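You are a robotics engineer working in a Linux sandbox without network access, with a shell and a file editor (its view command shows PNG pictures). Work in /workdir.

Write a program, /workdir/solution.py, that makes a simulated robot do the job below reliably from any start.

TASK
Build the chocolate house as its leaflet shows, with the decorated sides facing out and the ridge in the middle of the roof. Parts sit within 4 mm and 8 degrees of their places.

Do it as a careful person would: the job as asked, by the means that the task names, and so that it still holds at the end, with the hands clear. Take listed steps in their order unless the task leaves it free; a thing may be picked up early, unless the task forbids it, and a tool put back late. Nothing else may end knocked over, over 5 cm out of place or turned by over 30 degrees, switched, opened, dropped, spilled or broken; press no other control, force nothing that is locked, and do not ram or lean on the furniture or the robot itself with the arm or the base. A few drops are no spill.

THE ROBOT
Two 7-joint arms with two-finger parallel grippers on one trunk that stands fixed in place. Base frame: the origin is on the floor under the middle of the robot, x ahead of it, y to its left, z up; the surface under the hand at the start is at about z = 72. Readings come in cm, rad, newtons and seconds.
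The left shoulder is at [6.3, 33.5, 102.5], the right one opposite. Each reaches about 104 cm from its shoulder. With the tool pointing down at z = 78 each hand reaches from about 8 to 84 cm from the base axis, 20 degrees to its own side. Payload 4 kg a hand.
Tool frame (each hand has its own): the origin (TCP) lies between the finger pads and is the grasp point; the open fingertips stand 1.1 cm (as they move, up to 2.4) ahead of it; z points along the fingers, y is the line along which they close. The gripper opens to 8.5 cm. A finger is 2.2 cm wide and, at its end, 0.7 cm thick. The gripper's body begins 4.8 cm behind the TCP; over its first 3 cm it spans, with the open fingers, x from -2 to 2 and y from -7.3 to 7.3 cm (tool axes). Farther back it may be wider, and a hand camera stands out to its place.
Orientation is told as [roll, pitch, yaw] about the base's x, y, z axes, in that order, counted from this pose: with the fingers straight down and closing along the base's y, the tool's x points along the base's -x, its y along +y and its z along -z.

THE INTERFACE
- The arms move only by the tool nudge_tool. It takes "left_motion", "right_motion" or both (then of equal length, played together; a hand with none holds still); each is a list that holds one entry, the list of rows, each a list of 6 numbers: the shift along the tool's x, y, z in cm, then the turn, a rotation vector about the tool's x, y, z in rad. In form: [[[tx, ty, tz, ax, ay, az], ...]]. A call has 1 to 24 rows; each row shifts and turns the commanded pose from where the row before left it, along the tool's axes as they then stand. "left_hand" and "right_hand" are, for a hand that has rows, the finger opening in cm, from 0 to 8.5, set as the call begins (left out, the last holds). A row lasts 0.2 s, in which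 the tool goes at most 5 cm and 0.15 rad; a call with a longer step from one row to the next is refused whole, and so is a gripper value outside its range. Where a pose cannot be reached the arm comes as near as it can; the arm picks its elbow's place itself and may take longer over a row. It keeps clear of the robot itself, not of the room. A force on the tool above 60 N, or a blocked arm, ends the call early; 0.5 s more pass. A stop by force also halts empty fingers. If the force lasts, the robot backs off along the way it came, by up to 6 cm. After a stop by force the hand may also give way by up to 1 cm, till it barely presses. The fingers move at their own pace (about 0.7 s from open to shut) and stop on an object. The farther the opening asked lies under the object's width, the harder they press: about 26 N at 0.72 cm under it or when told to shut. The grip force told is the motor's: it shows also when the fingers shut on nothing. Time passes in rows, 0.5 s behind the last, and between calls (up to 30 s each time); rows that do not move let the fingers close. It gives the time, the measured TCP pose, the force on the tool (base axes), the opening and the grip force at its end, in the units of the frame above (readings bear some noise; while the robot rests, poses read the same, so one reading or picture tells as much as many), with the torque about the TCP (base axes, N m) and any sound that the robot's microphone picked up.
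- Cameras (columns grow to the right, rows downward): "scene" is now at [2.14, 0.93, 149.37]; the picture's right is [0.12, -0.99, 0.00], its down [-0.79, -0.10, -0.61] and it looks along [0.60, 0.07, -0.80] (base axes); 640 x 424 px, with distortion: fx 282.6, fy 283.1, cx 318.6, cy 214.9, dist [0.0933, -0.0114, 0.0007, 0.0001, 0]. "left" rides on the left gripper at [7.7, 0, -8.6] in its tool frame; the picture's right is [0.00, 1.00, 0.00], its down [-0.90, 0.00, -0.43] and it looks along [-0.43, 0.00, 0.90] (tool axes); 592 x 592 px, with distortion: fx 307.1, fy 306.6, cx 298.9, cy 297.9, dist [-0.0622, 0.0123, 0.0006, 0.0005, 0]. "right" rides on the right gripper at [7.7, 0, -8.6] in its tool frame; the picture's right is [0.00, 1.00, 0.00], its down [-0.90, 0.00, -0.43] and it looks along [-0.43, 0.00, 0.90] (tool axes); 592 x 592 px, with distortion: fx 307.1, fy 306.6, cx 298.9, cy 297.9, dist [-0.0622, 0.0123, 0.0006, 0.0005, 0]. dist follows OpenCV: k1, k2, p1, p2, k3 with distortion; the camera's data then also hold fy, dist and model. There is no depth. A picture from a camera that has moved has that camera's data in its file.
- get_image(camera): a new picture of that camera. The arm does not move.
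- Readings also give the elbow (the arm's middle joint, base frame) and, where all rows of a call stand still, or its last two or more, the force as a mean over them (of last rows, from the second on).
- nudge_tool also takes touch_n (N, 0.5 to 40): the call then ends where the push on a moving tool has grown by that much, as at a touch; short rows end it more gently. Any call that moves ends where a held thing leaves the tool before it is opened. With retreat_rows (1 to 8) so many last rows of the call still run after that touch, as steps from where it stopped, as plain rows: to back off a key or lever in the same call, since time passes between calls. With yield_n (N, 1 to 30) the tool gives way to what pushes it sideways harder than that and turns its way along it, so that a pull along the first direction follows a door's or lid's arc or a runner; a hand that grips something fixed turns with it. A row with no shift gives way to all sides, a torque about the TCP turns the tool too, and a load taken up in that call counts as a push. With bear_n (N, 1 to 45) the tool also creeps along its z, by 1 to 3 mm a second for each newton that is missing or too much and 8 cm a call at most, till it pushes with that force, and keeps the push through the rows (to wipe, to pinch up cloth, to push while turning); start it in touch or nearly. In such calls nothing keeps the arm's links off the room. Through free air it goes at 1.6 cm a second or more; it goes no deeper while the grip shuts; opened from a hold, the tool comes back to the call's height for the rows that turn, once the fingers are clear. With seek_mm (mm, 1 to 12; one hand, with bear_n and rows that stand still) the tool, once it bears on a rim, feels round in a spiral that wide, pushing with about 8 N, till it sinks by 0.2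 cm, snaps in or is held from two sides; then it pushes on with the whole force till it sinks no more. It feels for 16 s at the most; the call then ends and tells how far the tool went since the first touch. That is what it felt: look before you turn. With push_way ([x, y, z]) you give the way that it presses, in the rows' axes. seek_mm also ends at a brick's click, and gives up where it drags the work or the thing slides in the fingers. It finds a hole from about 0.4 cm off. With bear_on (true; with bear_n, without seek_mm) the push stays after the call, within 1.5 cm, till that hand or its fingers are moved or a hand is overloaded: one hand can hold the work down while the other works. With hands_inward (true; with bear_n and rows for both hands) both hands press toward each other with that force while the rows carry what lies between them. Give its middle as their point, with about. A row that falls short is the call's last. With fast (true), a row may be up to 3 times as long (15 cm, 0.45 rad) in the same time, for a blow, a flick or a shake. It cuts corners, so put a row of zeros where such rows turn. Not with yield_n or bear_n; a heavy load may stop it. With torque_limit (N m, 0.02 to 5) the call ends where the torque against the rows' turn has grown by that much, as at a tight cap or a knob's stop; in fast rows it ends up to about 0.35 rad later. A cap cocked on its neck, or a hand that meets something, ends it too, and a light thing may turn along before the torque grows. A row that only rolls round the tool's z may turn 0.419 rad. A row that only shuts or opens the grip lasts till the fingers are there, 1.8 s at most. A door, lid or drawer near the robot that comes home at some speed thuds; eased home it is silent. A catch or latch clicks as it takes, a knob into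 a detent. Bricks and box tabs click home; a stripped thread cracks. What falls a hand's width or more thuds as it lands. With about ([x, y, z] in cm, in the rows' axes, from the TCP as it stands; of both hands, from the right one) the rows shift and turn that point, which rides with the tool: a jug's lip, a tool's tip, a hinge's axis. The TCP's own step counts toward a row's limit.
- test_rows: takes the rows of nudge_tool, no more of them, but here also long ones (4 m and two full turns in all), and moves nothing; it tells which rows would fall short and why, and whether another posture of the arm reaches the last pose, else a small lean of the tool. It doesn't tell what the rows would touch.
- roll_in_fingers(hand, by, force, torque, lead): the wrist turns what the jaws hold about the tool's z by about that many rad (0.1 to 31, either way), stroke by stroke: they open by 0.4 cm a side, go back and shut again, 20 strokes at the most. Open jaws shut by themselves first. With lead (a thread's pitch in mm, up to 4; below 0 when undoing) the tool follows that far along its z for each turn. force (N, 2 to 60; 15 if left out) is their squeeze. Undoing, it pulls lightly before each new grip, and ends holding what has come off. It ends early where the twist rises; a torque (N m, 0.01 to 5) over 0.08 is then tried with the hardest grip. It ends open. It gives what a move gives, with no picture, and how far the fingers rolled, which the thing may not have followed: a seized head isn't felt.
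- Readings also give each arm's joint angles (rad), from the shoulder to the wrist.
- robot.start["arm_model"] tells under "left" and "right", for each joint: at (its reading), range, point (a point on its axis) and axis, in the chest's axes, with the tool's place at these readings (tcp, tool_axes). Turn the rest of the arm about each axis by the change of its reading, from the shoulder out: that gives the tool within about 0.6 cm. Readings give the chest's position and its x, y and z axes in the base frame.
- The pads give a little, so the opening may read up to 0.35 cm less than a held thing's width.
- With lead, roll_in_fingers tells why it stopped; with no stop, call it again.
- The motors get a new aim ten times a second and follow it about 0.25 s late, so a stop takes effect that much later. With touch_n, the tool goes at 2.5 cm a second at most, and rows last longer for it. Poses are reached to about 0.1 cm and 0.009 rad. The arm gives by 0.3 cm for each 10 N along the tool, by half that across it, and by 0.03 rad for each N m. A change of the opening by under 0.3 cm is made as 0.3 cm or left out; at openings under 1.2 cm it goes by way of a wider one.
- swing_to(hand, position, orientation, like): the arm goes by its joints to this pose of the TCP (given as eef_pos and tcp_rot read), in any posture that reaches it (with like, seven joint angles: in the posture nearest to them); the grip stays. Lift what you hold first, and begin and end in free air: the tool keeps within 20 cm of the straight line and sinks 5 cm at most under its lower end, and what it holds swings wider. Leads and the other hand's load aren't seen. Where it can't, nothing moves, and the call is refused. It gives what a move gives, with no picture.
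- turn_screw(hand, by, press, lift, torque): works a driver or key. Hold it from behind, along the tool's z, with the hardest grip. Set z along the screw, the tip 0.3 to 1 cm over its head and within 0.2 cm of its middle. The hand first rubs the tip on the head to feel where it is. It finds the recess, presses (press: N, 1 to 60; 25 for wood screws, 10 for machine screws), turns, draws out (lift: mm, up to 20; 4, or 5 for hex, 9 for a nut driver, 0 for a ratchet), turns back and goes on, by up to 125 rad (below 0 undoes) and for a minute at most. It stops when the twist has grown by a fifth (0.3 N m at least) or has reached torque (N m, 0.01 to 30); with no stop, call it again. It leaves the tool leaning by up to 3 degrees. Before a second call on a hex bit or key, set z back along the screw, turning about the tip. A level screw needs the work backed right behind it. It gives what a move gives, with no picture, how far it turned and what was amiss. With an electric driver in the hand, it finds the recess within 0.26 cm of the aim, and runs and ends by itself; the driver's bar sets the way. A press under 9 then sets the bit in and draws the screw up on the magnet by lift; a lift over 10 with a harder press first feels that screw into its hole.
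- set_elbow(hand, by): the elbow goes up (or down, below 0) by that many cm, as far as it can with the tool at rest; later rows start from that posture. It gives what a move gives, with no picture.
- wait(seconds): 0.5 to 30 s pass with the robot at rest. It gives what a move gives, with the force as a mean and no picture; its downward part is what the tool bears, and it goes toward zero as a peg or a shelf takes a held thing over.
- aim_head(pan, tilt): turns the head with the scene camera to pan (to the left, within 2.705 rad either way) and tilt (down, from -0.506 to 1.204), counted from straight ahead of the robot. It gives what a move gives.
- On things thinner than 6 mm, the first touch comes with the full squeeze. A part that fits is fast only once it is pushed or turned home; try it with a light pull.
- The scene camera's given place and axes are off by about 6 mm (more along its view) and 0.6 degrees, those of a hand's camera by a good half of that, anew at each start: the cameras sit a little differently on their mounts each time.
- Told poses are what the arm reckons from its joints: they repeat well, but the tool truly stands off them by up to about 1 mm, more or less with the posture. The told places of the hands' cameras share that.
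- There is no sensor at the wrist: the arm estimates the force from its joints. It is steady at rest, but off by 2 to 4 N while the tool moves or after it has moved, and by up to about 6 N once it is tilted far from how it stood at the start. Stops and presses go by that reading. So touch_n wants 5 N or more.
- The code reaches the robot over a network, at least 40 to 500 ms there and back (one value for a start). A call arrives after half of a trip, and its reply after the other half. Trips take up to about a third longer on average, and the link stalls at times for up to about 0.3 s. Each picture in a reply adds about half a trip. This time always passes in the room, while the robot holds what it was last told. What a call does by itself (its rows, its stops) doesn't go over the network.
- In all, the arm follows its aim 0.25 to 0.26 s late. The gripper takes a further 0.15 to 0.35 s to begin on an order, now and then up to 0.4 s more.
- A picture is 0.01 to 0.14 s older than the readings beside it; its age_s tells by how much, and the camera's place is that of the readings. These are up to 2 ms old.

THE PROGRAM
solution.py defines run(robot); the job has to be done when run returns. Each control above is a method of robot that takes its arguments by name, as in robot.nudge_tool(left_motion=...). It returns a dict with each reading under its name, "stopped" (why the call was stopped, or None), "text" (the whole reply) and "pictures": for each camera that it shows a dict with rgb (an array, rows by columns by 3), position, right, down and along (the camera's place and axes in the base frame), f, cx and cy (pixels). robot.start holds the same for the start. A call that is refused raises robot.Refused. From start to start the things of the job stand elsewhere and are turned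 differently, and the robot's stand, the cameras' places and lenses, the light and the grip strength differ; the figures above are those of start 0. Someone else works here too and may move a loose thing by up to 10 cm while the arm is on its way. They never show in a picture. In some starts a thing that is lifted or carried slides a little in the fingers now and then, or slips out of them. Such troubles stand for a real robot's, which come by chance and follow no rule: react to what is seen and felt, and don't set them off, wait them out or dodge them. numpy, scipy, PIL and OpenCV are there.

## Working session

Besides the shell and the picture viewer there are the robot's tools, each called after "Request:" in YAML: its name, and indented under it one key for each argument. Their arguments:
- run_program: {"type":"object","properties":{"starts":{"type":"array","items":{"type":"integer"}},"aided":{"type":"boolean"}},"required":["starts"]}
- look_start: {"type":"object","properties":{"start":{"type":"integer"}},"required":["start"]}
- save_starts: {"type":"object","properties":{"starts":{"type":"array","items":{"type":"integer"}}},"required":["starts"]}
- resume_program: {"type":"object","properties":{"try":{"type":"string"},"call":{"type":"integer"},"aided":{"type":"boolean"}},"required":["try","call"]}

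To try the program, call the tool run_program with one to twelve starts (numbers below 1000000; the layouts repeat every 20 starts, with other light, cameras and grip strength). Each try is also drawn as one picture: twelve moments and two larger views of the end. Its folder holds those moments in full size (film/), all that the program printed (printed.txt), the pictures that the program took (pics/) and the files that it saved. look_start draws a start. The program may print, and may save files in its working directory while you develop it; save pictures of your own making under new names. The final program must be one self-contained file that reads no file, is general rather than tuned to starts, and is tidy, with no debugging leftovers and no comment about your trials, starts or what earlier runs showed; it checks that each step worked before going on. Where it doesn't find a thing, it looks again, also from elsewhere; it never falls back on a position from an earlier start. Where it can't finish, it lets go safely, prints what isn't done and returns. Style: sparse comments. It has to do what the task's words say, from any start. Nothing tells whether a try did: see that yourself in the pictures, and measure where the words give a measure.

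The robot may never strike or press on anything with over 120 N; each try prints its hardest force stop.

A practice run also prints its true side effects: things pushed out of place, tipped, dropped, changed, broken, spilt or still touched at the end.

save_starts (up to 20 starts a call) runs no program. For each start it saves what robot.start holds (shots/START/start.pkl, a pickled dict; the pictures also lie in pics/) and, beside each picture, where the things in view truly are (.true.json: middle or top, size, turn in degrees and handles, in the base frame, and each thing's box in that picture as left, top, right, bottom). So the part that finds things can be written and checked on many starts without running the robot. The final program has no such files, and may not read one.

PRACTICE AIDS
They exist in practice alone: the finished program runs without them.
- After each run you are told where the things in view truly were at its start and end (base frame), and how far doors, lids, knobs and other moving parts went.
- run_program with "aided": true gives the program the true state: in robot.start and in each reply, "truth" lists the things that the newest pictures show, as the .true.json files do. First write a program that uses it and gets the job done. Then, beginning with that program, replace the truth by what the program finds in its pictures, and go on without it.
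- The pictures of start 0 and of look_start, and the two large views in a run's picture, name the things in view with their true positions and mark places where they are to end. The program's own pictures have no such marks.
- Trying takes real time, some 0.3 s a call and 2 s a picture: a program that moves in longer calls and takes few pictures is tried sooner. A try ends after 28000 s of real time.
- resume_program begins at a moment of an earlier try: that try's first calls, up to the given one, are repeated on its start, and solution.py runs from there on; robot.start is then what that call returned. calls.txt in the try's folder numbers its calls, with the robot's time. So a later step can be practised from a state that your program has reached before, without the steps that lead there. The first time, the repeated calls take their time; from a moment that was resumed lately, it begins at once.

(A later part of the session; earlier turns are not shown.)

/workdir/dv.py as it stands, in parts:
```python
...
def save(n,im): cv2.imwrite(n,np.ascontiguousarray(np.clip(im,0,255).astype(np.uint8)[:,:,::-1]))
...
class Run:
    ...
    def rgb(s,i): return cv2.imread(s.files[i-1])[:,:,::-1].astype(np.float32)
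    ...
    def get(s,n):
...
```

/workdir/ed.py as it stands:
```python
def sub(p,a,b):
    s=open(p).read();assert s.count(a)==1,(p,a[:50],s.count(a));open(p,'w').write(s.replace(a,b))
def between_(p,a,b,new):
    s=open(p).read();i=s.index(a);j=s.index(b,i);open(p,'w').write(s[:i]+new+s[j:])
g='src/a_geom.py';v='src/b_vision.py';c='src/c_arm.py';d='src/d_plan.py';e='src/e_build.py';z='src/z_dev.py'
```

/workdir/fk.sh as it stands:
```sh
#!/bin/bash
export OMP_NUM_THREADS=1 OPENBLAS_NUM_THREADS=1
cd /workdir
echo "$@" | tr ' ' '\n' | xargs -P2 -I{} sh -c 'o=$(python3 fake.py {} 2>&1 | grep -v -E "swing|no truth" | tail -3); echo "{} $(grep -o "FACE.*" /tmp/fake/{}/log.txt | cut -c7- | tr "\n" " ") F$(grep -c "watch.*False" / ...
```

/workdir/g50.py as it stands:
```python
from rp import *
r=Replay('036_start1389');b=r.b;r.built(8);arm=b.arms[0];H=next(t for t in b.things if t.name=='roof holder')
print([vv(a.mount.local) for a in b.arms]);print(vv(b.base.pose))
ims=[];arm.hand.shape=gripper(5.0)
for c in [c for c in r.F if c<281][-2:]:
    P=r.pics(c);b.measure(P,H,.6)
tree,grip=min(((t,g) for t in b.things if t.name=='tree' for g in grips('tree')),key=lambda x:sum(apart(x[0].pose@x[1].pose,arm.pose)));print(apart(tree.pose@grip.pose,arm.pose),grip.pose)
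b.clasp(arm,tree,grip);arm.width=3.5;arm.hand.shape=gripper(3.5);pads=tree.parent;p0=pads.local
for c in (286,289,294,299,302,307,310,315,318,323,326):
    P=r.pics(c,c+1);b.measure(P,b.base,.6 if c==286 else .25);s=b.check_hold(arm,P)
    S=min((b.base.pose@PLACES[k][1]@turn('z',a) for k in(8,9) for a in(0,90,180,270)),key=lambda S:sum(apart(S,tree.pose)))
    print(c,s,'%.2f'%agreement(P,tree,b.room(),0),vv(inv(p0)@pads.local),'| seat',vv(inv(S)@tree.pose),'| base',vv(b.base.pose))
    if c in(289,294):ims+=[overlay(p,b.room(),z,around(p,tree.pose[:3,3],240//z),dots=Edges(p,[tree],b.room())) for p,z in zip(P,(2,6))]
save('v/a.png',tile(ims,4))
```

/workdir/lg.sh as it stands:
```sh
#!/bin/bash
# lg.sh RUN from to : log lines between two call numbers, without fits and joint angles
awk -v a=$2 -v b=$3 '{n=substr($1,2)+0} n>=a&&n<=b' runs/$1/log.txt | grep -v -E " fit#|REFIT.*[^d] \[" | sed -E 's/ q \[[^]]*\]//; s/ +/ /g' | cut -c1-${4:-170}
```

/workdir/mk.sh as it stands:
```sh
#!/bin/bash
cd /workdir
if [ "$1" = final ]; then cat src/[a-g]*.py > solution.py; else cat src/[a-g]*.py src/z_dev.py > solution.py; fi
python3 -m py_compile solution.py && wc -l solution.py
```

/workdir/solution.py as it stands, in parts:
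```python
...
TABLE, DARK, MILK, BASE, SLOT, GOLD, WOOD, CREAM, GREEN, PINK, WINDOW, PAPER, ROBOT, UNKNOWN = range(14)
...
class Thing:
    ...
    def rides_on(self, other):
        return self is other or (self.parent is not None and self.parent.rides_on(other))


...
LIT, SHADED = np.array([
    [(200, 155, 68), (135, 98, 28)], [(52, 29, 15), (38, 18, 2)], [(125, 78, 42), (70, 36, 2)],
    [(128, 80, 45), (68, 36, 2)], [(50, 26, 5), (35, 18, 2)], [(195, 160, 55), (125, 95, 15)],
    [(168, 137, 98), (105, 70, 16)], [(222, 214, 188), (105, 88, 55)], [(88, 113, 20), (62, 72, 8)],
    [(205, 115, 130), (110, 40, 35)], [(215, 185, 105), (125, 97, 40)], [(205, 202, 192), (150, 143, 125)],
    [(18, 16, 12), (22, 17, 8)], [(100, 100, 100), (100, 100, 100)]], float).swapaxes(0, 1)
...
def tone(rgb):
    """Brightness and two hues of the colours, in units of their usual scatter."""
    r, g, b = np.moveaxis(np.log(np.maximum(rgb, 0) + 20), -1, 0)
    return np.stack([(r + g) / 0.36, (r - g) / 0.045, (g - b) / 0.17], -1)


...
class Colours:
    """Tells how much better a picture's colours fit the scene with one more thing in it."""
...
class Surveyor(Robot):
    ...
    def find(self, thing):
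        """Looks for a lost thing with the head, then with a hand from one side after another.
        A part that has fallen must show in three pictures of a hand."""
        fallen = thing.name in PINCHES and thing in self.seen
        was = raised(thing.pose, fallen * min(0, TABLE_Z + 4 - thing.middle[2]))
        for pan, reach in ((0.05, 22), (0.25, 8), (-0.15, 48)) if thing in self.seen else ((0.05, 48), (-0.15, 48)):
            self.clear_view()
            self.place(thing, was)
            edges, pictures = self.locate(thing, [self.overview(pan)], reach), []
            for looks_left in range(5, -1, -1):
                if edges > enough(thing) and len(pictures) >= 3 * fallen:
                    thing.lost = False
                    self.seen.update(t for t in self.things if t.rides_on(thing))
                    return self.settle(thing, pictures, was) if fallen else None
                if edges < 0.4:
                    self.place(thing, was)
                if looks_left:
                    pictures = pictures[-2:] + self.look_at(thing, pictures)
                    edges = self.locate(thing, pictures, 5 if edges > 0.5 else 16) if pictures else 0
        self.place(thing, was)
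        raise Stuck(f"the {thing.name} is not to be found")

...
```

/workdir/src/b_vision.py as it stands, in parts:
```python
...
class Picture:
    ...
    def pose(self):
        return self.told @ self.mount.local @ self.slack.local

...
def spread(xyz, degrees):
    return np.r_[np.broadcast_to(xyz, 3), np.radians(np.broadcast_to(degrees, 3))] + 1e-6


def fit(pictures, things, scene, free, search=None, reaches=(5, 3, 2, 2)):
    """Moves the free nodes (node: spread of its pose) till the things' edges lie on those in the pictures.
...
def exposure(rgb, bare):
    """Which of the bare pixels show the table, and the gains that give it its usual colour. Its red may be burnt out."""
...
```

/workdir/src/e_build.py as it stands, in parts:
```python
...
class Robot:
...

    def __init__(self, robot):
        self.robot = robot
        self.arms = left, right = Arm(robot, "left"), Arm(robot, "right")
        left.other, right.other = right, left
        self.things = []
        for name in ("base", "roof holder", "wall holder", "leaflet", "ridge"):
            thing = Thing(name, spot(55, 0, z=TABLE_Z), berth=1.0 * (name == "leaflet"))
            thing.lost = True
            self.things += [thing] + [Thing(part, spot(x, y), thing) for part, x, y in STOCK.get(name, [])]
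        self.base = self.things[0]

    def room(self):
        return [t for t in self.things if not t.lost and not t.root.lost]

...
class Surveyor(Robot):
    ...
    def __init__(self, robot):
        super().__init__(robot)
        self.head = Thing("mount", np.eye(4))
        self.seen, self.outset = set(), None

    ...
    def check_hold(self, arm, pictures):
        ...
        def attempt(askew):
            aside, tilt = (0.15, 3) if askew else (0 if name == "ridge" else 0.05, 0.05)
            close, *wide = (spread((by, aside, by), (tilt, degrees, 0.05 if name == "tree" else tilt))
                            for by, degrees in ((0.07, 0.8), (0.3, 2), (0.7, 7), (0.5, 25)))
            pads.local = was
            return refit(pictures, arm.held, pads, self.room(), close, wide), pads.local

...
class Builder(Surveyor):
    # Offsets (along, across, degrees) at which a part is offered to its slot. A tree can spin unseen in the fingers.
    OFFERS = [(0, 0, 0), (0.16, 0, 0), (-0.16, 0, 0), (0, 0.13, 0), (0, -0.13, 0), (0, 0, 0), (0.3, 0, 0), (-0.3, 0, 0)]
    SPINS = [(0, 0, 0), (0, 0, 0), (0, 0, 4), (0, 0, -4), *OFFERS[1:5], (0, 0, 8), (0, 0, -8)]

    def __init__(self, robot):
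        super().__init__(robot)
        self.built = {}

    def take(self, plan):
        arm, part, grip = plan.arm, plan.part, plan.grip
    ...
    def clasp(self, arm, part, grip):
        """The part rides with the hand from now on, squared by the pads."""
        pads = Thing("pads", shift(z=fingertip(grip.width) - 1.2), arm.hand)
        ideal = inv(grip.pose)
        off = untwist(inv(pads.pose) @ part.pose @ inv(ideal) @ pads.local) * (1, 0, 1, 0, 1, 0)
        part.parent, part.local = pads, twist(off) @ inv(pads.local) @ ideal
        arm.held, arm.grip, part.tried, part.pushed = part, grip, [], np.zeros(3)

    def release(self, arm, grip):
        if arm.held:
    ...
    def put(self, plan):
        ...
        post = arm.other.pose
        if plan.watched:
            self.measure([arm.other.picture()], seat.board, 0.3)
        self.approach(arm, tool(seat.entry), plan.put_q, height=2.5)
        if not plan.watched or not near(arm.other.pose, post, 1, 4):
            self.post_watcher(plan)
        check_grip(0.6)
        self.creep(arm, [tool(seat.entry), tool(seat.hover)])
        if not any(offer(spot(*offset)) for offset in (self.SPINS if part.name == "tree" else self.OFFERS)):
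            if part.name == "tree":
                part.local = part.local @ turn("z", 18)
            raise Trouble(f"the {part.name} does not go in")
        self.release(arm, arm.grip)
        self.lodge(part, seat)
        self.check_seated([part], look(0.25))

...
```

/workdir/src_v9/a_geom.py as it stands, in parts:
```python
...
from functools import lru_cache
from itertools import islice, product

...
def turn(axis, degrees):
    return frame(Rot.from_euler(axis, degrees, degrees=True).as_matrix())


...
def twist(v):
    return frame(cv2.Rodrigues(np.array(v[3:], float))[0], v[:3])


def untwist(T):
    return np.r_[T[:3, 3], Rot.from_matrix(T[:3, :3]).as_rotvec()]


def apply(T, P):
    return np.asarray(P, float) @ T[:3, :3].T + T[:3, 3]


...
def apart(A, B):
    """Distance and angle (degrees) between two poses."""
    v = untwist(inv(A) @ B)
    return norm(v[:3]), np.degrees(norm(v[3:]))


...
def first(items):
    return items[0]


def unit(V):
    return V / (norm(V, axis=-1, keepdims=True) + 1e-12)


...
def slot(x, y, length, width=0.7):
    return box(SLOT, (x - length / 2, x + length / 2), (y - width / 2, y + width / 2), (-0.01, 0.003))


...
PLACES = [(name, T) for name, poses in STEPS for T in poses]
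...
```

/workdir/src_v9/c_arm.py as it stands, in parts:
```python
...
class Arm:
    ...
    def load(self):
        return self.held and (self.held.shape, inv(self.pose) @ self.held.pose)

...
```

```bash
cd /workdir && export OMP_NUM_THREADS=1 && cat > g53.py <<'E'
from dv import *
import re,sys
R=[]
for f in sorted(glob.glob('runs/0[1-3]*/log.txt'))[int(sys.argv[1])::2]:
    if int(f[5:8])<18:continue
    name=None;ids=[]
    for l in open(f):
        m=re.search(r'PUT#\d+ (roof slab|\w+) (\w+)',l)
        if m:name,h=m[1]+m[2],[]
        m=re.search(r'HOLD#(\d+)',l)
        if m and name:h.append(int(m[1]))
        if ' DONE' in l and name=='treebase':ids.append((h[0],h[-1],len(h)));name=None
    if not ids:continue
    run=Run(f[5:-8])
    for a,z,n in ids:
        try:k0=run.get(a);k=run.get(z)
        except Exception as e:print(f,e);continue
        b,arm,P=k['b'],k['arm'],k['pictures'];t=arm.held;pads=t.parent;cur=pads.local;p0=k0['arm'].held.parent.local
        S=min((b.base.pose@PLACES[j][1] for j in(8,9)),key=lambda S:apart(S,t.pose)[0])
        foot=lambda:(apply(t.pose,(0,0,-.5))-apply(S,(0,0,-.5)))@np.array([unit(arm.pose[:3,0]*(1,1,0)),arm.pose[:3,1]]).T
        row=list(foot());v=untwist(inv(p0)@cur)*(1,0,1,0,1,0);pads.local=p0@twist(v);row.append(foot()[1])
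        for aside,tilt in((.05,.05),(.05,1),(.02,1),(.02,.5)):
            pads.local=p0@twist(v)
            for _ in range(2):fit(P,[t],b.room(),{pads:spread((.07,aside,.07),(tilt,.8,.05))},None,(3,2,2))
            row.append(foot()[1]);w=untwist(inv(p0)@pads.local)
            if (aside,tilt)==(.05,1):ex=w[1],np.degrees(w[3])
        R.append(row);print(f[5:-8],n,np.array(row),np.array(ex),flush=True)
np.save('/tmp/g53_%s.npy'%sys.argv[1],R)
E
(python3 g53.py 0 > /tmp/a.txt 2>&1 &); python3 g53.py 1 > /tmp/b.txt 2>&1; sleep 15; cat /tmp/a.txt /tmp/b.txt | cut -c1-120; python3 -c "
import numpy as np
R=np.vstack([np.load('/tmp/g53_%d.npy'%k) for k in (0,1)]);print(len(R),np.sqrt((R**2).mean(0)).round(3),np.median(abs(R),0).round(3),R.mean(0).round(3))"
```

```text
018_start64 3 [-0.09  0.01 -0.03 -0.   -0.04 -0.04 -0.04] [0.01 0.35]
018_start64 3 [ 0.03 -0.13 -0.02 -0.13  0.03  0.05  0.  ] [-0.04 -1.89]
018_start66 3 [-0.08  0.04  0.07  0.02  0.04  0.07  0.07] [-0.03 -0.2 ]
018_start66 4 [-0.01 -0.05 -0.02 -0.01 -0.01 -0.02 -0.02] [0.01 0.05]
018_start68 3 [ 0.01 -0.02  0.01  0.    0.01  0.01  0.01] [-0.   -0.13]
018_start68 3 [0.01 0.06 0.05 0.07 0.05 0.05 0.05] [0.01 0.12]
018_start70 3 [-0.07 -0.05  0.03 -0.02  0.01  0.03  0.02] [-0.03 -0.46]
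018_start70 3 [-0.    0.02  0.08  0.01  0.11  0.13  0.11] [-0.01 -1.09]
018_start72 3 [-0.02 -0.04  0.01 -0.01 -0.02 -0.01 -0.01] [-0.03  0.17]
018_start72 4 [ 0.03 -0.01 -0.02 -0.01 -0.02 -0.03 -0.02] [0.01 0.13]
022_start302 4 [-0.    0.14 -0.    0.1   0.01 -0.05 -0.01] [0.09 1.6 ]
022_start302 4 [-0.03 -0.02 -0.05 -0.01 -0.02 -0.05 -0.04] [0.03 0.17]
022_start312 3 [0.02 0.04 0.02 0.02 0.03 0.03 0.03] [ 0.01 -0.14]
022_start312 4 [ 0.01  0.01  0.01 -0.    0.03  0.03  0.03] [ 0.01 -0.38]
029_start688 3 [ 0.01  0.01 -0.    0.05 -0.01 -0.02 -0.01] [0.01 0.57]
029_start688 3 [ 0.02 -0.03 -0.06  0.   -0.03 -0.08 -0.06] [0.05 0.25]
030_start65 3 [-0.09 -0.04 -0.04 -0.03 -0.01 -0.03 -0.03] [ 0.02 -0.19]
030_start65 3 [-0.03 -0.03 -0.04 -0.06  0.02  0.   -0.02] [ 0.02 -0.89]
030_start73 3 [ 0.05 -0.05 -0.02 -0.03 -0.05 -0.04 -0.04] [-0.02  0.29]
030_start73 3 [-0.03 -0.02 -0.05 -0.02  0.02 -0.03 -0.03] [ 0.05 -0.42]
032_start71 4 [-0.05 -0.02  0.31  0.23  0.2   0.32  0.31] [-0.07  0.69]
034_start842 3 [ 0.01  0.04  0.02  0.04 -0.04 -0.01  0.01] [-0.02  0.85]
034_start842 3 [ 0.03  0.02 -0.05  0.02  0.03 -0.06 -0.04] [ 0.07 -0.21]
018_start65 3 [0.02 0.06 0.03 0.02 0.02 0.03 0.03] [-0.01  0.01]
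018_start65 3 [-0.05  0.06  0.06  0.05  0.08  0.08  0.07] [ 0.   -0.43]
018_start67 4 [-0.1  -0.09 -0.05 -0.08 -0.06 -0.06 -0.06] [-0.02 -0.2 ]
018_start67 3 [-0.01  0.04  0.03  0.05  0.03  0.03  0.03] [0.01 0.24]
018_start69 4 [-0.01 -0.01  0.   -0.04 -0.02  0.   -0.  ] [-0.03 -0.29]
018_start69 3 [0.03 0.06 0.02 0.02 0.08 0.04 0.03] [ 0.02 -0.62]
018_start71 3 [-0.02 -0.03 -0.03 -0.05 -0.08 -0.06 -0.06] [-0.03  0.34]
018_start71 3 [-0.06  0.01  0.04  0.05  0.03  0.03  0.03] [-0.    0.21]
018_start73 3 [-0.03  0.03  0.03  0.03  0.04  0.03  0.03] [ 0.   -0.09]
018_start73 4 [-0.04  0.06  0.01  0.04  0.02  0.02  0.02] [0.02 0.23]
022_start309 3 [-0.03  0.    0.03  0.01  0.07  0.03  0.02] [ 0.01 -0.47]
022_start309 3 [ 0.02 -0.02  0.   -0.01  0.02  0.01  0.01] [ 0.01 -0.27]
022_start315 3 [ 0.02 -0.05 -0.06 -0.04 -0.04 -0.05 -0.05] [0.01 0.02]
022_start315 3 [ 0.06  0.01 -0.03  0.05  0.06 -0.02 -0.02] [ 0.09 -0.1 ]
030_start55 3 [-0.04 -0.04 -0.04 -0.04 -0.07 -0.06 -0.05] [-0.01  0.27]
030_start55 3 [-0.05  0.01 -0.01  0.03  0.06  0.04  0.03] [ 0.05 -0.43]
030_start69 3 [-0.05  0.07  0.02  0.02  0.01  0.01  0.01] [-0.    0.25]
030_start69 3 [0.03 0.03 0.02 0.05 0.04 0.02 0.03] [0.02 0.13]
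030_start72 4 [ 0.02 -0.02 -0.   -0.    0.01  0.01  0.01] [ 0.01 -0.11]
030_start72 3 [-0.07 -0.04 -0.08 -0.04 -0.   -0.09 -0.07] [ 0.06 -0.39]
031_start71 3 [-0.01  0.04  0.07  0.05  0.05  0.06  0.06] [-0.02  0.  ]
031_start71 3 [ 0.05 -0.06 -0.09 -0.06 -0.13 -0.13 -0.12] [-0.01  0.7 ]
034_start65 3 [-0.01 -0.    0.01 -0.04 -0.04  0.01  0.  ] [-0.05 -0.08]
034_start65 3 [-0.01  0.04 -0.02 -0.03 -0.03 -0.02 -0.02] [-0.01 -0.06]
034_start968 3 [-0.01 -0.03 -0.03 -0.01  0.03 -0.   -0.01] [ 0.04 -0.44]
034_start968 3 [-0.02 -0.06  0.02  0.    0.05  0.03  0.02] [ 0.02 -0.5 ]
49 [0.041 0.048 0.059 0.053 0.054 0.065 0.06 ] [0.027 0.036 0.029 0.029 0.029 0.03  0.028] [-0.013 -0.001  0.002  0.005  0.011  0.005  0.005]
```

```bash
cd /workdir && export OMP_NUM_THREADS=1 && python3 g50.py | tail -11 | cut -c1-170; cat > e1.py <<'E'
from ed import *
sub(e,'''(0.15, 3) if askew else (0 if name == "ridge" else 0.05, 0.05)''','''(0.15, 3) if askew else {"ridge": (0, 0.05), "tree": (0.03, 0.7)}.get(name, (0.05, 0.05))''')
between_(e,"    # Offsets (along, across, degrees)","    def __init__(self, robot):\n        super().__init__(robot)\n        self.built",'''    # Offsets (along, across) at which a part is offered to its slot.
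    OFFERS = [(0, 0), (0, 0), (0.16, 0), (-0.16, 0), (0, 0.14), (0, -0.14), *product((0.16, -0.16), repeat=2), (0.3, 0), (-0.3, 0)]

''')
sub(e,'''for offset in (self.SPINS if part.name == "tree" else self.OFFERS)):
            if part.name == "tree":
''','''for offset in self.OFFERS):
            if part.name == "tree":
                # It may have spun unseen by a flat of its rim.
''')
E
python3 e1.py; echo; python3 g50.py | tail -11 | cut -c1-170; bash lg.sh 015_start51 575 620 150 | grep -E "PUT|changed|DONE|TROUBLE" | head -20
```

```text
286 False 0.63 [-0.11  0.14  0.03] [ 0.   0.7 -0. ] | seat [0.52 3.65 3.95] [ 0.3  0.4 -0.2] | base [46.11  6.85 73.61] [ 0.1  0.2 86. ]
289 False 0.66 [-0.01  0.11 -0.12] [ 0.1 -0.5 -0. ] | seat [-0.07  0.09  1.35] [-0.8 -0.4  0.4] | base [46.06  6.89 73.63] [-0.1  0.  85.8]
294 False 0.71 [-0.01  0.11 -0.11] [ 0.1 -0.9 -0. ] | seat [ 0.13 -0.07  1.29] [-0.8 -0.5  0.4] | base [46.06  6.89 73.62] [-0.1  0.  85.9]
299 False 0.70 [-0.01  0.11 -0.11] [ 0.1 -1.  -0. ] | seat [0.08 0.09 1.33] [-0.5  0.1 -0.1] | base [46.07  6.89 73.64] [-0.   0.  85.9]
302 False 0.68 [ 0.01  0.12 -0.13] [ 0.1 -1.2 -0. ] | seat [0.05 0.05 1.27] [-1.1  0.   4.3] | base [46.07  6.9  73.63] [ 0.   0.1 85.9]
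307 False 0.72 [ 0.01  0.11 -0.12] [ 0.1 -1.6 -0. ] | seat [0.02 0.06 1.4 ] [-0.6 -0.4  3.8] | base [46.09  6.88 73.64] [ 0.   0.  85.8]
310 False 0.69 [ 0.01  0.11 -0.13] [ 0.1 -1.7 -0. ] | seat [-0.01  0.08  1.39] [-0.8  0.2 -3.8] | base [46.09  6.89 73.62] [ 0.1  0.1 85.9]
315 False 0.70 [ 0.01  0.12 -0.14] [ 0.1 -1.8 -0. ] | seat [0.02 0.15 1.43] [-0.4  0.3 -4.2] | base [46.09  6.91 73.62] [ 0.1  0.1 85.9]
318 False 0.71 [ 0.02  0.11 -0.14] [ 0.1 -1.9 -0. ] | seat [0.19 0.06 1.38] [-0.5 -0.2  0.2] | base [46.07  6.88 73.63] [ 0.   0.1 85.9]
323 False 0.72 [ 0.02  0.11 -0.14] [ 0.1 -1.9 -0. ] | seat [0.23 0.17 1.45] [-0.5 -0.3  0.2] | base [46.05  6.88 73.64] [-0.1  0.1 85.9]
326 False 0.69 [ 0.01  0.11 -0.14] [ 0.1 -2.2 -0. ] | seat [-0.18  0.06  1.26] [-0.9  0.1  0.2] | base [46.05  6.89 73.62] [-0.1  0.1 85.9]

286 False 0.76 [-0.1   0.06 -0.03] [ 1.9  1.6 -0. ] | seat [0.36 3.68 4.  ] [ 0.8  2.3 -0.7] | base [46.11  6.85 73.61] [ 0.1  0.2 86. ]
289 False 0.72 [-0.06  0.06 -0.05] [ 1.9  1.1 -0. ] | seat [-0.19  0.06  1.3 ] [ 0.4  1.6 -0.1] | base [46.06  6.89 73.63] [-0.1  0.1 85.8]
294 False 0.65 [-0.04  0.07 -0.07] [ 1.7  0.7 -0. ] | seat [ 0.02 -0.07  1.25] [ 0.5  1.3 -0.1] | base [46.06  6.89 73.62] [-0.1  0.1 85.9]
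299 False 0.69 [-0.03  0.06 -0.08] [ 1.9  0.5 -0. ] | seat [-0.05  0.1   1.3 ] [ 0.8  2.  -0.6] | base [46.07  6.89 73.64] [-0.1  0.  85.9]
302 False 0.69 [-0.02  0.06 -0.1 ] [ 1.8 -0.  -0. ] | seat [-0.07  0.02  1.24] [-0.3  1.8  3.9] | base [46.07  6.9  73.63] [ 0.   0.1 85.8]
307 False 0.73 [-0.02  0.07 -0.1 ] [ 1.7 -0.3 -0. ] | seat [-0.09  0.06  1.37] [0.3 1.4 3.4] | base [46.09  6.88 73.64] [-0.   0.  85.8]
310 False 0.71 [-0.02  0.08 -0.09] [ 1.5 -0.4 -0. ] | seat [-0.1   0.09  1.36] [ 0.3  1.6 -4.1] | base [46.08  6.89 73.62] [ 0.1  0.1 85.9]
315 False 0.70 [-0.01  0.08 -0.1 ] [ 1.3 -0.5 -0. ] | seat [-0.06  0.16  1.39] [ 0.7  1.6 -4.5] | base [46.09  6.91 73.62] [ 0.1  0.1 85.9]
318 False 0.71 [-0.02  0.08 -0.09] [ 1.4 -0.5 -0. ] | seat [0.11 0.05 1.34] [ 0.7  1.2 -0.1] | base [46.07  6.88 73.63] [ 0.   0.1 85.9]
323 False 0.72 [-0.01  0.08 -0.1 ] [ 1.4 -0.8 -0. ] | seat [0.15 0.16 1.41] [ 0.5  1.1 -0.1] | base [46.05  6.89 73.63] [-0.1  0.1 85.9]
326 False 0.71 [-0.01  0.08 -0.11] [ 1.3 -0.9 -0. ] | seat [-0.27  0.07  1.24] [ 0.3  1.5 -0.1] | base [46.05  6.89 73.62] [-0.1  0.1 85.9]
[617 1457s] DONE tree TRUE off [-0.03 -0.04 0.01] yaw -102.0/-102 tilt 0/0
```

```bash
cd /workdir && export OMP_NUM_THREADS=1 && cat > e1.py <<'E'
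from ed import *
sub(e,'''                # It may have spun unseen by a flat of its rim.
                part.local = part.local @ turn("z", 18)''','''                part.local = part.local @ turn("z", next(self.spins))''')
sub(e,'''(0.3, 0), (-0.3, 0)]

''','''(0.3, 0), (-0.3, 0)]
    # A tree can spin unseen in the fingers by whole flats of its rim; these steps try each, the nearest first.
    SPINS = (18, -36, 54, -72, 36)

''')
sub(e,"        self.built = {}\n\n","        self.built, self.spins = {}, None\n\n")
sub(e,"part, grip, [], np.zeros(3)\n","part, grip, [], np.zeros(3)\n        self.spins = cycle(self.SPINS)\n")
sub(g,"from itertools import islice, product","from itertools import cycle, islice, product")
E
python3 e1.py; awk '{printf "%s", ($4=="get_image"?"p":$4=="nudge_tool"?".":$4=="aim_head"?"H":$4=="wait"?"w":"S"); if(NR%100==0)print ""}' runs/036_start1263/calls.txt; echo; echo;  awk '{printf "%s", ($4=="get_image"?"p":$4=="nudge_tool"?".":$4=="aim_head"?"H":$4=="wait"?"w":"S"); if(NR%100==0)print ""}' runs/036_start1221/calls.txt; cat g28.py
```

```text
......HpHpHpHpHp.p.p.Sp...Sp.p.Sp..Hp..p..p..p..pp.pp..pp..pp...p..p..p..pp.pp..pp..pp....p..p..p...
pp.pp..pp..pp....p..p..p...pp.pp..pp..pp.........p..p..p....pp.pp...pp...pp.pp...pp...pp..pp..pp..p.
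.p..p...pp.pp..pp..pp....p..p..p..pp.pp..pp..pp......p..p...p...pp.pp..pp..pp......p..p..p...pp.pp..
pp..pp.....p..p..p......pp.pp...pp...pp.pp...pp.pp...pp.pp..pp..pp....p..p..p...pp.pp.pp..pp..pp....
.S.p..p..p..pp.pp..pp..pp.......p..Sp..

......HpHpHpHpHp.p.p.p...p.p.p..Hp..p..p..p..pp.pp..pp..pp...p..p..p...pp.pp..pp..pp..S.p..p..p..pp.
pp..pp..pp..S..p..p..p...pp.pp..pp..pp......p..p..p..pp.pp..pp..pp..p..p..p...pp.pp..pp..pp....p..p.
.p..pp.pp..pp..pp..p..p...p..pp.pp..pp..pp....p..p..p..pp.pp..pp..pp...p..p..p......pp.pp..pp..pp...
p..p..p...pp.pp..pp..pp.....S.p..p..p..pp.pp..pp..pp.....p.S.p..# pictures of a run between two calls
import sys,glob,os,cv2,numpy as np
ims=[]
for a in sys.argv[2:]:
    r,lo,hi=a.split(':');d='runs/'+r
    fs=[f for f in sorted(glob.glob(d+'/pics/*.png'),key=lambda p:int(os.path.basename(p).split('_')[0])) if not os.path.basename(f).startswith('000')]
    calls=[int(l.split()[0]) for l in open(d+'/calls.txt') if 'get_image' in l]
    for c,f in zip(calls,fs):
        if int(lo)<=c<=int(hi):
            im=cv2.imread(f);h,w=im.shape[:2];n=int(sys.argv[1])
            im=cv2.resize(im[60:480,86:506] if h==w else im[90:350,190:450],(n,n),interpolation=cv2.INTER_AREA)
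            im=((im/255.)**.6*255).astype(np.uint8);cv2.putText(im,'%s c%d'%(r[-2:],c),(3,14),0,.5,(255,0,0),1);ims.append(im)
ims+=[ims[0]*0]*(-len(ims)%7)
cv2.imwrite('v/a.png',np.vstack([np.hstack(ims[i:i+7]) for i in range(0,len(ims),7)]))
```

```bash
cd /workdir && export OMP_NUM_THREADS=1 && cat > g54.py <<'E'
from dv import *
R=[];seen=set();ims=[]
for d in sorted(glob.glob('runs/03[0-4]*/snaps.pkl'))+sorted(glob.glob('runs/02*/snaps.pkl')):
    run=Run(d[5:-10]);ns=[n for n,(t,_) in run.snaps.items() if t=='locate'][::3]+[n for n,(t,_) in run.snaps.items() if t=='hold'][::12]
    for n in ns:
        try:k=run.get(n)
        except Exception:continue
        p=k['pictures'][-1];t=k.get('thing') or k['arm'].held
        c=Colours(p,[u for u in k['b'].room() if not u.rides_on(t)]);rgb=cv2.GaussianBlur(p.rgb,(0,0),.7)
        tab=c.bare&(norm((tone(rgb)-tone(LIT[TABLE]))/(3.5,2,2),axis=-1)<1);g0=(LIT[TABLE]/np.median(rgb[tab],0))[[0,1,1]] if tab.sum()>200 else np.ones(3)
        t1,g=exposure(rgb,c.bare);r=(np.log(g[1]/g0[1]),np.log(g[0]/g[1]/g0[0]*g0[1]),t1.sum()/(tab.sum()+1));R.append(r)
        if abs(r[0])>.05 or abs(r[1])>.02 or r[2]<.9:print(d[5:-10],n,np.array(r),tab.sum(),g)
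R=np.array(R);print(len(R),np.percentile(R,[0,5,50,95,100],axis=0).round(3).tolist())
E
(timeout 500 python3 g54.py > /tmp/a.txt 2>&1 &); ./mk.sh; timeout 540 ./fk.sh 14; cat /tmp/a.txt; cp final_v9.py solution.py
```

```text
2195 solution.py
14 .86 .77 .63 .50 .79 .96 .62 .73 .78 .71 .21 .39  F0 DEV built 12 calls 375 pics 146 sim 0s real 44s cpu 44s
```

```bash
cd /workdir && export OMP_NUM_THREADS=1; timeout 500 python3 b9.py /workdir/src 036 0,235 | cut -c1-130; while pgrep -f g54.py >/dev/null && [ $((n+=1)) -lt 40 ]; do sleep 5; done; cat /tmp/a.txt
```

```text
1200 0  | base  348/  -9 0.80  | roof  409/ 129 0.91  | wall  267/  -9 0.97  | leaf  993/  -9 0.89  | ridg   64/   6 0.94 
1200 235  | base  318/  -9 0.83  | roof  411/ 127 0.91  | wall  266/  -9 0.97  | leaf  257/  -9 0.86  | ridg   49/   4 0.95 
1221 0  | base  455/  -9 0.91  | roof  456/  46 0.89  | wall  295/  -9 0.94  | leaf 1087/  -9 0.80  | ridg   81/   7 0.96 
1221 235  | base  436/  -9 0.91  | roof  508/  86 0.88  | wall  295/  -9 0.94  | leaf  532/ 261 0.79  | ridg   37/   5 0.74 
1242 0  | base  465/  -9 0.92  | roof  545/ 147 0.93  | wall  339/  -9 0.95  | leaf 1078/  -9 0.87  | ridg   80/   5 0.94 
1242 235  | base  432/  -9 0.93  | roof  507/ 121 0.93  | wall  287/  -9 0.94  | leaf  343/ 204 0.82  | ridg   32/   5 0.92 
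1263 0  | base  431/  -9 0.98  | roof  529/  79 0.90  | wall  288/  -9 0.95  | leaf 1144/  -9 0.69  | ridg   68/   6 0.92 
1263 235  | base  399/  -9 0.97  | roof  482/  -9 0.90  | wall  252/  -9 0.94  | leaf  222/ 179 0.68  | ridg   47/   8 0.86 
1284 0  | base  364/  -9 0.97  | roof  392/  71 0.94  | wall  220/   0 0.96  | leaf  998/  -9 0.80  | ridg   52/   2 0.93 
1284 235  | base  334/  -9 0.97  | roof  450/  90 0.93  | wall  229/   0 0.97  | leaf  236/  26 0.78  | ridg   34/   1 0.92 
1305 0  | base  412/  -9 0.96  | roof  456/ 151 0.89  | wall  266/  -9 0.96  | leaf ? | ridg   68/   7 0.96 
1305 235  | base  369/  -9 0.97  | roof  468/ 130 0.90  | wall  282/  -9 0.96  | leaf ? | ridg   55/   2 0.95 
1326 0  | base  417/  -9 0.93  | roof  492/ 107 0.92  | wall  296/  10 0.97  | leaf 1091/  -9 0.64  | ridg   72/   3 0.97 
1326 235  | base  378/  -9 0.95  | roof  500/ 112 0.92  | wall  303/  -9 0.97  | leaf  327/  -9 0.64  | ridg   56/   2 0.97 
1347 0  | base  437/  -9 0.96  | roof  559/  29 0.89  | wall  292/  -9 0.96  | leaf  368/  95 0.72  | ridg   15/   5 0.93 
1347 235  | base  434/  -9 0.96  | roof  562/  29 0.89  | wall  299/  -9 0.95  | leaf  414/  -9 0.73  | ridg   18/   6 0.93 
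1368 0  | base  364/  -9 0.97  | roof  472/ 126 0.90  | wall  305/  -9 0.93  | leaf 1048/  -9 0.75  | ridg   68/   2 0.93 
1368 235  | base  342/  -9 0.97  | roof  439/  96 0.89  | wall  278/  -9 0.93  | leaf  276/ 108 0.74  | ridg   49/   7 0.93 
1389 0  | base  470/  -9 0.91  | roof  556/ 246 0.81  | wall  370/  -9 0.87  | leaf 1132/  -9 0.76  | ridg   89/  -9 0.71 
1389 235  | base  445/  -9 0.90  | roof  514/ 202 0.80  | wall  287/  -9 0.87  | leaf  431/  -9 0.64  | ridg   28/   8 0.53 HAND
030_start65 103 [-0.02  0.02  1.7 ] 26365 [0.93 0.86 0.86]
034_start65 109 [-0.02  0.02  1.69] 26814 [0.99 0.92 0.92]
029_start688 25 [ 0.01 -0.02  1.12] 33583 [0.8  0.86 0.86]
029_start688 265 [ 0.01 -0.02  1.12] 34235 [0.8  0.86 0.86]
207 [[-0.048, -0.021, 0.972], [-0.01, -0.009, 0.988], [0.0, 0.001, 1.004], [0.007, 0.01, 1.152], [0.026, 0.021, 1.701]]
```

```bash
cd /workdir && cat > e1.py <<'E'
from ed import *
sub(e,"5 if edges > 0.5 else 16) if","5 if edges > 0.5 else 16 if fallen else 28) if")
E
python3 e1.py; ./mk.sh final; cp solution.py final_v10.py; rm -rf src_v10; cp -r src src_v10; diff final_v9.py final_v10.py; awk 'length>132' solution.py
```

```text
2029 solution.py
7c7
< from itertools import islice, product
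---
> from itertools import cycle, islice, product
649,650c649,651
< def likelihood(tones, material, normal):
<     """How likely the tones are for the material, which may lie in shadow, mirror the lamps or be too dark for the camera."""
---
> def likelihood(tones, material, normal, white):
>     """How likely the tones are for the material, which may lie in shadow, mirror the lamps or be too dark for the camera.
>     No colour can show brighter than white."""
654c655
<         off = tones - tone(255 * ((shaded(material, normal) / 255) ** 2.2 + gloss).clip(0) ** (1 / 2.2))
---
>         off = tones - tone(np.minimum(white, 255 * ((shaded(material, normal) / 255) ** 2.2 + gloss).clip(0) ** (1 / 2.2)))
658a660,674
> def exposure(rgb, bare):
>     """Which of the bare pixels show the table, and the gains that give it its usual colour. Its red may be burnt out."""
>     burnt, gain = rgb[..., 0] > 250, np.ones(3)
>     for scatter in ((5, 3, 3), (3.5, 2, 2)):
>         off = (tone(rgb * gain) - tone(LIT[TABLE])) / scatter
>         off[burnt, 1] = off[burnt, 1].clip(0)
>         table = bare & (norm(off, axis=-1) < 1)
>         if table.sum() > 200:
>             gain[:] = LIT[TABLE, 1] / np.median(rgb[table, 1])
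>         red, green, _ = (rgb[table & ~burnt] / LIT[TABLE]).T
>         if len(red) > 200:
>             gain[0] *= np.median(green / red)
>     return table, gain
> 
> 
670,673c686,687
<         table = self.bare & (norm((tone(rgb) - tone(LIT[TABLE])) / (3.5, 2, 2), axis=-1) < 1)
<         if table.sum() > 200:
<             rgb = rgb * (LIT[TABLE] / np.median(rgb[table], 0))[[0, 1, 1]]
<         self.tones = tone(rgb)
---
>         table, gain = exposure(rgb, self.bare)
>         self.tones, self.white = tone(rgb * gain), 255 * gain
677c691
<         glare = self.bare * np.clip((rgb[..., 1] - 195) / 30, 0, 1)
---
>         glare = self.bare * np.clip(np.maximum(rgb[..., 1] * gain[1] - 195, rgb.min(2) - 215) / 30, 0, 1)
680c694
<                       + 0.7 * likelihood(self.tones, material, normal) * (material < ROBOT))
---
>                       + 0.7 * likelihood(self.tones, material, normal, self.white) * (material < ROBOT))
707c721,722
<             self.gains[kind, up] = np.log(0.12 + 0.88 * likelihood(self.tones, kind, up / 2 * Z) / self.plain).clip(None, 2.5)
---
>             odds = likelihood(self.tones, kind, up / 2 * Z, self.white) / self.plain
>             self.gains[kind, up] = np.log(0.12 + 0.88 * odds).clip(None, 2.5)
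1464c1479
<         likely = [T for score, T in found[:6] if score > max(0, 0.6 * found[0][0])]
---
>         likely = [T for score, T in found[:6] if score > max(0 if dropped else 8, 0.6 * found[0][0])]
1480c1495
<         A part that has fallen must show in three pictures of a hand."""
---
>         A part that has fallen must show in three pictures of a hand; one not seen yet is first sought near the base."""
1482,1483c1497,1502
<         was = raised(thing.pose, fallen * min(0, TABLE_Z + 4 - thing.middle[2]))
<         for pan, reach in ((0.05, 22), (0.25, 8), (-0.15, 48)) if thing in self.seen else ((0.05, 48), (-0.15, 48)):
---
>         was, searches = raised(thing.pose, fallen * min(0, TABLE_Z + 4 - thing.middle[2])), [(0.05, 48)]
>         if thing in self.seen:
>             searches = [(0.05, 22), (0.25, 8)]
>         elif thing.name in PINCHES:
>             was, searches = spot(*self.base.middle[:2], z=TABLE_Z), [(0.05, 28)]
>         for pan, reach in searches + [(-0.15, 48)]:
1496c1515
<                     edges = self.locate(thing, pictures, 5 if edges > 0.5 else 16) if pictures else 0
---
>                     edges = self.locate(thing, pictures, 5 if edges > 0.5 else 16 if fallen else 28) if pictures else 0
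1628c1647
<             aside, tilt = (0.15, 3) if askew else (0 if name == "ridge" else 0.05, 0.05)
---
>             aside, tilt = (0.15, 3) if askew else {"ridge": (0, 0.05), "tree": (0.03, 0.7)}.get(name, (0.05, 0.05))
1655,1657c1674,1677
<     # Offsets (along, across, degrees) at which a part is offered to its slot. A tree can spin unseen in the fingers.
<     OFFERS = [(0, 0, 0), (0.16, 0, 0), (-0.16, 0, 0), (0, 0.13, 0), (0, -0.13, 0), (0, 0, 0), (0.3, 0, 0), (-0.3, 0, 0)]
<     SPINS = [(0, 0, 0), (0, 0, 0), (0, 0, 4), (0, 0, -4), *OFFERS[1:5], (0, 0, 8), (0, 0, -8)]
---
>     # Offsets (along, across) at which a part is offered to its slot.
>     OFFERS = [(0, 0), (0, 0), (0.16, 0), (-0.16, 0), (0, 0.14), (0, -0.14), *product((0.16, -0.16), repeat=2), (0.3, 0), (-0.3, 0)]
>     # A tree can spin unseen in the fingers by whole flats of its rim; these steps try each, the nearest first.
>     SPINS = (18, -36, 54, -72, 36)
1661c1681
<         self.built = {}
---
>         self.built, self.spins = {}, None
1735a1756
>         self.spins = cycle(self.SPINS)
1813c1834
<         if not any(offer(spot(*offset)) for offset in (self.SPINS if part.name == "tree" else self.OFFERS)):
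---
>         if not any(offer(spot(*offset)) for offset in self.OFFERS):
1815c1836
<                 part.local = part.local @ turn("z", 18)
---
>                 part.local = part.local @ turn("z", next(self.spins))
```

Request:
run_program:
  starts: [1347,1389]

```text
start 1347: the program ran to its end; ended at 705 s after 185 calls; force stops 0; side effects: house wall on the floor; picture: runs/040_start1347/film.png
truly, at the start (base frame, cm): chocolate house base middle [50.7, -5.7, 72.8], turned -93.0 degrees; chocolate gable middle [60.2, -37.5, 78.0], turned -109.0 degrees; chocolate gable middle [53.5, -35.3, 78.0], turned -109.0 degrees; chocolate wall middle [46.9, -33.1, 75.6], turned -109.0 degrees; chocolate wall middle [40.3, -30.8, 75.6], turned -109.0 degrees; chocolate door middle [46.1, 13.2, 75.3], turned -84.0 degrees; chocolate tree middle [39.1, 12.1, 76.4], turned -84.0 degrees; chocolate tree middle [34.6, 19.3, 76.4], turned -84.0 degrees; chocolate fence middle [45.3, 21.1, 74.7], turned -84.0 degrees; chocolate fence middle [40.1, 20.6, 74.7], turned -84.0 degrees; chocolate roof slab middle [58.2, 19.2, 76.2], turned -84.0 degrees; chocolate roof slab middle [51.8, 18.5, 76.2], turned -84.0 degrees; chocolate ridge middle [33.4, -14.0, 74.2], turned -16.0 degrees; roof holder middle [47.0, 18.1, 72.8], turned -84.0 degrees; chocolate house leaflet middle [78.5, 16.8, 85.3], turned -96.0 degrees; wall holder middle [50.2, -34.2, 72.8], turned -109.0 degrees
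truly, at the end (base frame, cm): chocolate house base middle [50.7, -5.7, 72.8], turned -93.0 degrees; chocolate gable middle [60.2, -37.5, 78.0], turned -109.0 degrees; chocolate gable middle [53.5, -35.3, 78.0], turned -109.0 degrees; chocolate wall middle [46.9, -33.1, 75.6], turned -109.0 degrees; chocolate wall middle [61.3, -56.7, 0.3], turned 3.0 degrees; chocolate door middle [46.1, 13.2, 75.3], turned -84.0 degrees; chocolate tree middle [39.1, 12.1, 76.4], turned -84.0 degrees; chocolate tree middle [34.6, 19.3, 76.4], turned -84.0 degrees; chocolate fence middle [45.3, 21.1, 74.7], turned -84.0 degrees; chocolate fence middle [40.1, 20.6, 74.7], turned -84.0 degrees; chocolate roof slab middle [58.2, 19.2, 76.2], turned -84.0 degrees; chocolate roof slab middle [51.8, 18.5, 76.2], turned -84.0 degrees; chocolate ridge middle [33.4, -14.0, 74.2], turned -16.0 degrees; wide stock bag middle [42.0, 51.0, 76.0], turned 86.0 degrees; wall holder middle [50.2, -34.2, 72.8], turned -109.0 degrees; green tea sachet middle [40.5, 66.9, 72.3], turned 111.0 degrees
Not finished: the wall is not to be found. Not in place: wall, wall, gable, gable, door, roof slab, roof slab, ridge, tree, tree, fence, fence.

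start 1389: the program ran to its end; ended at 713 s after 368 calls; force stops 0; side effects: none; picture: runs/040_start1389/film.png
truly, at the start (base frame, cm): chocolate house base middle [46.1, 6.9, 72.8], turned 86.0 degrees; chocolate gable middle [52.3, -14.2, 78.0], turned -62.0 degrees; chocolate gable middle [46.1, -17.5, 78.0], turned -62.0 degrees; chocolate wall middle [39.9, -20.8, 75.6], turned -62.0 degrees; chocolate wall middle [33.7, -24.1, 75.6], turned -62.0 degrees; chocolate door middle [40.6, 27.6, 75.3], turned -85.0 degrees; chocolate tree middle [33.6, 26.5, 76.4], turned -85.0 degrees; chocolate tree middle [29.2, 33.9, 76.4], turned -85.0 degrees; chocolate fence middle [39.9, 35.6, 74.7], turned -85.0 degrees; chocolate fence middle [34.7, 35.1, 74.7], turned -85.0 degrees; chocolate roof slab middle [52.8, 33.6, 76.2], turned -85.0 degrees; chocolate roof slab middle [46.3, 32.9, 76.2], turned -85.0 degrees; chocolate ridge middle [27.8, 6.4, 74.2], turned -31.0 degrees; chocolate house leaflet middle [71.8, 30.0, 85.3], turned -83.0 degrees; roof holder middle [41.6, 32.5, 72.8], turned -85.0 degrees; wall holder middle [43.0, -19.2, 72.8], turned -62.0 degrees
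truly, at the end (base frame, cm): chocolate house base middle [46.1, 6.9, 72.8], turned 86.0 degrees; chocolate gable middle [39.4, 7.3, 78.0], turned -94.0 degrees; chocolate gable middle [48.8, 6.7, 78.0], turned 86.0 degrees; chocolate wall middle [43.8, 2.8, 75.6], turned -4.0 degrees; chocolate door middle [49.9, 6.7, 75.3], turned 86.0 degrees; chocolate tree middle [48.1, -1.5, 76.4], turned 176.0 degrees; chocolate tree middle [49.2, 14.9, 76.4], turned -4.0 degrees; chocolate fence middle [52.6, 1.2, 74.7], turned -94.0 degrees; chocolate fence middle [53.3, 11.6, 74.7], turned -94.0 degrees; chocolate roof slab middle [43.9, 4.4, 80.7], turned -4.0 degrees; chocolate roof slab middle [44.2, 9.6, 80.7], turned 176.0 degrees; chocolate ridge middle [44.1, 7.0, 84.8], turned 86.0 degrees; wide stock bag middle [37.0, 66.0, 76.0], turned 86.0 degrees; roof holder middle [41.6, 32.5, 72.8], turned -85.0 degrees; wall holder middle [43.0, -19.2, 72.8], turned -62.0 degrees
```

```bash
cd /workdir && sed -n 30,62p runs/040_start1347/calls.txt | tr '\n' ';'; python3 g28.py 280 040_start1347:36:66
```

```text
30 77.9 s nudge_tool;31 80.5 s swing_to;32 80.7 s get_image;33 82.2 s nudge_tool;34 87.1 s nudge_tool;35 88.4 s aim_head;36 88.6 s get_image;37 94.1 s nudge_tool;38 98.5 s nudge_tool;39 98.7 s get_image;40 101.1 s nudge_tool;41 105.5 s nudge_tool;42 105.7 s get_image;43 108.0 s nudge_tool;44 110.1 s nudge_tool;45 110.3 s get_image;46 112.1 s nudge_tool;47 115.0 s nudge_tool;48 116.7 s wait;49 117.9 s nudge_tool;50 121.2 s nudge_tool;51 122.3 s nudge_tool;52 128.0 s nudge_tool;53 129.2 s aim_head;54 129.5 s get_image;55 143.0 s nudge_tool;56 143.2 s get_image;57 149.6 s nudge_tool;58 149.9 s get_image;59 158.5 s nudge_tool;60 158.7 s get_image;61 182.1 s nudge_tool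;62 182.4 s get_image;
```

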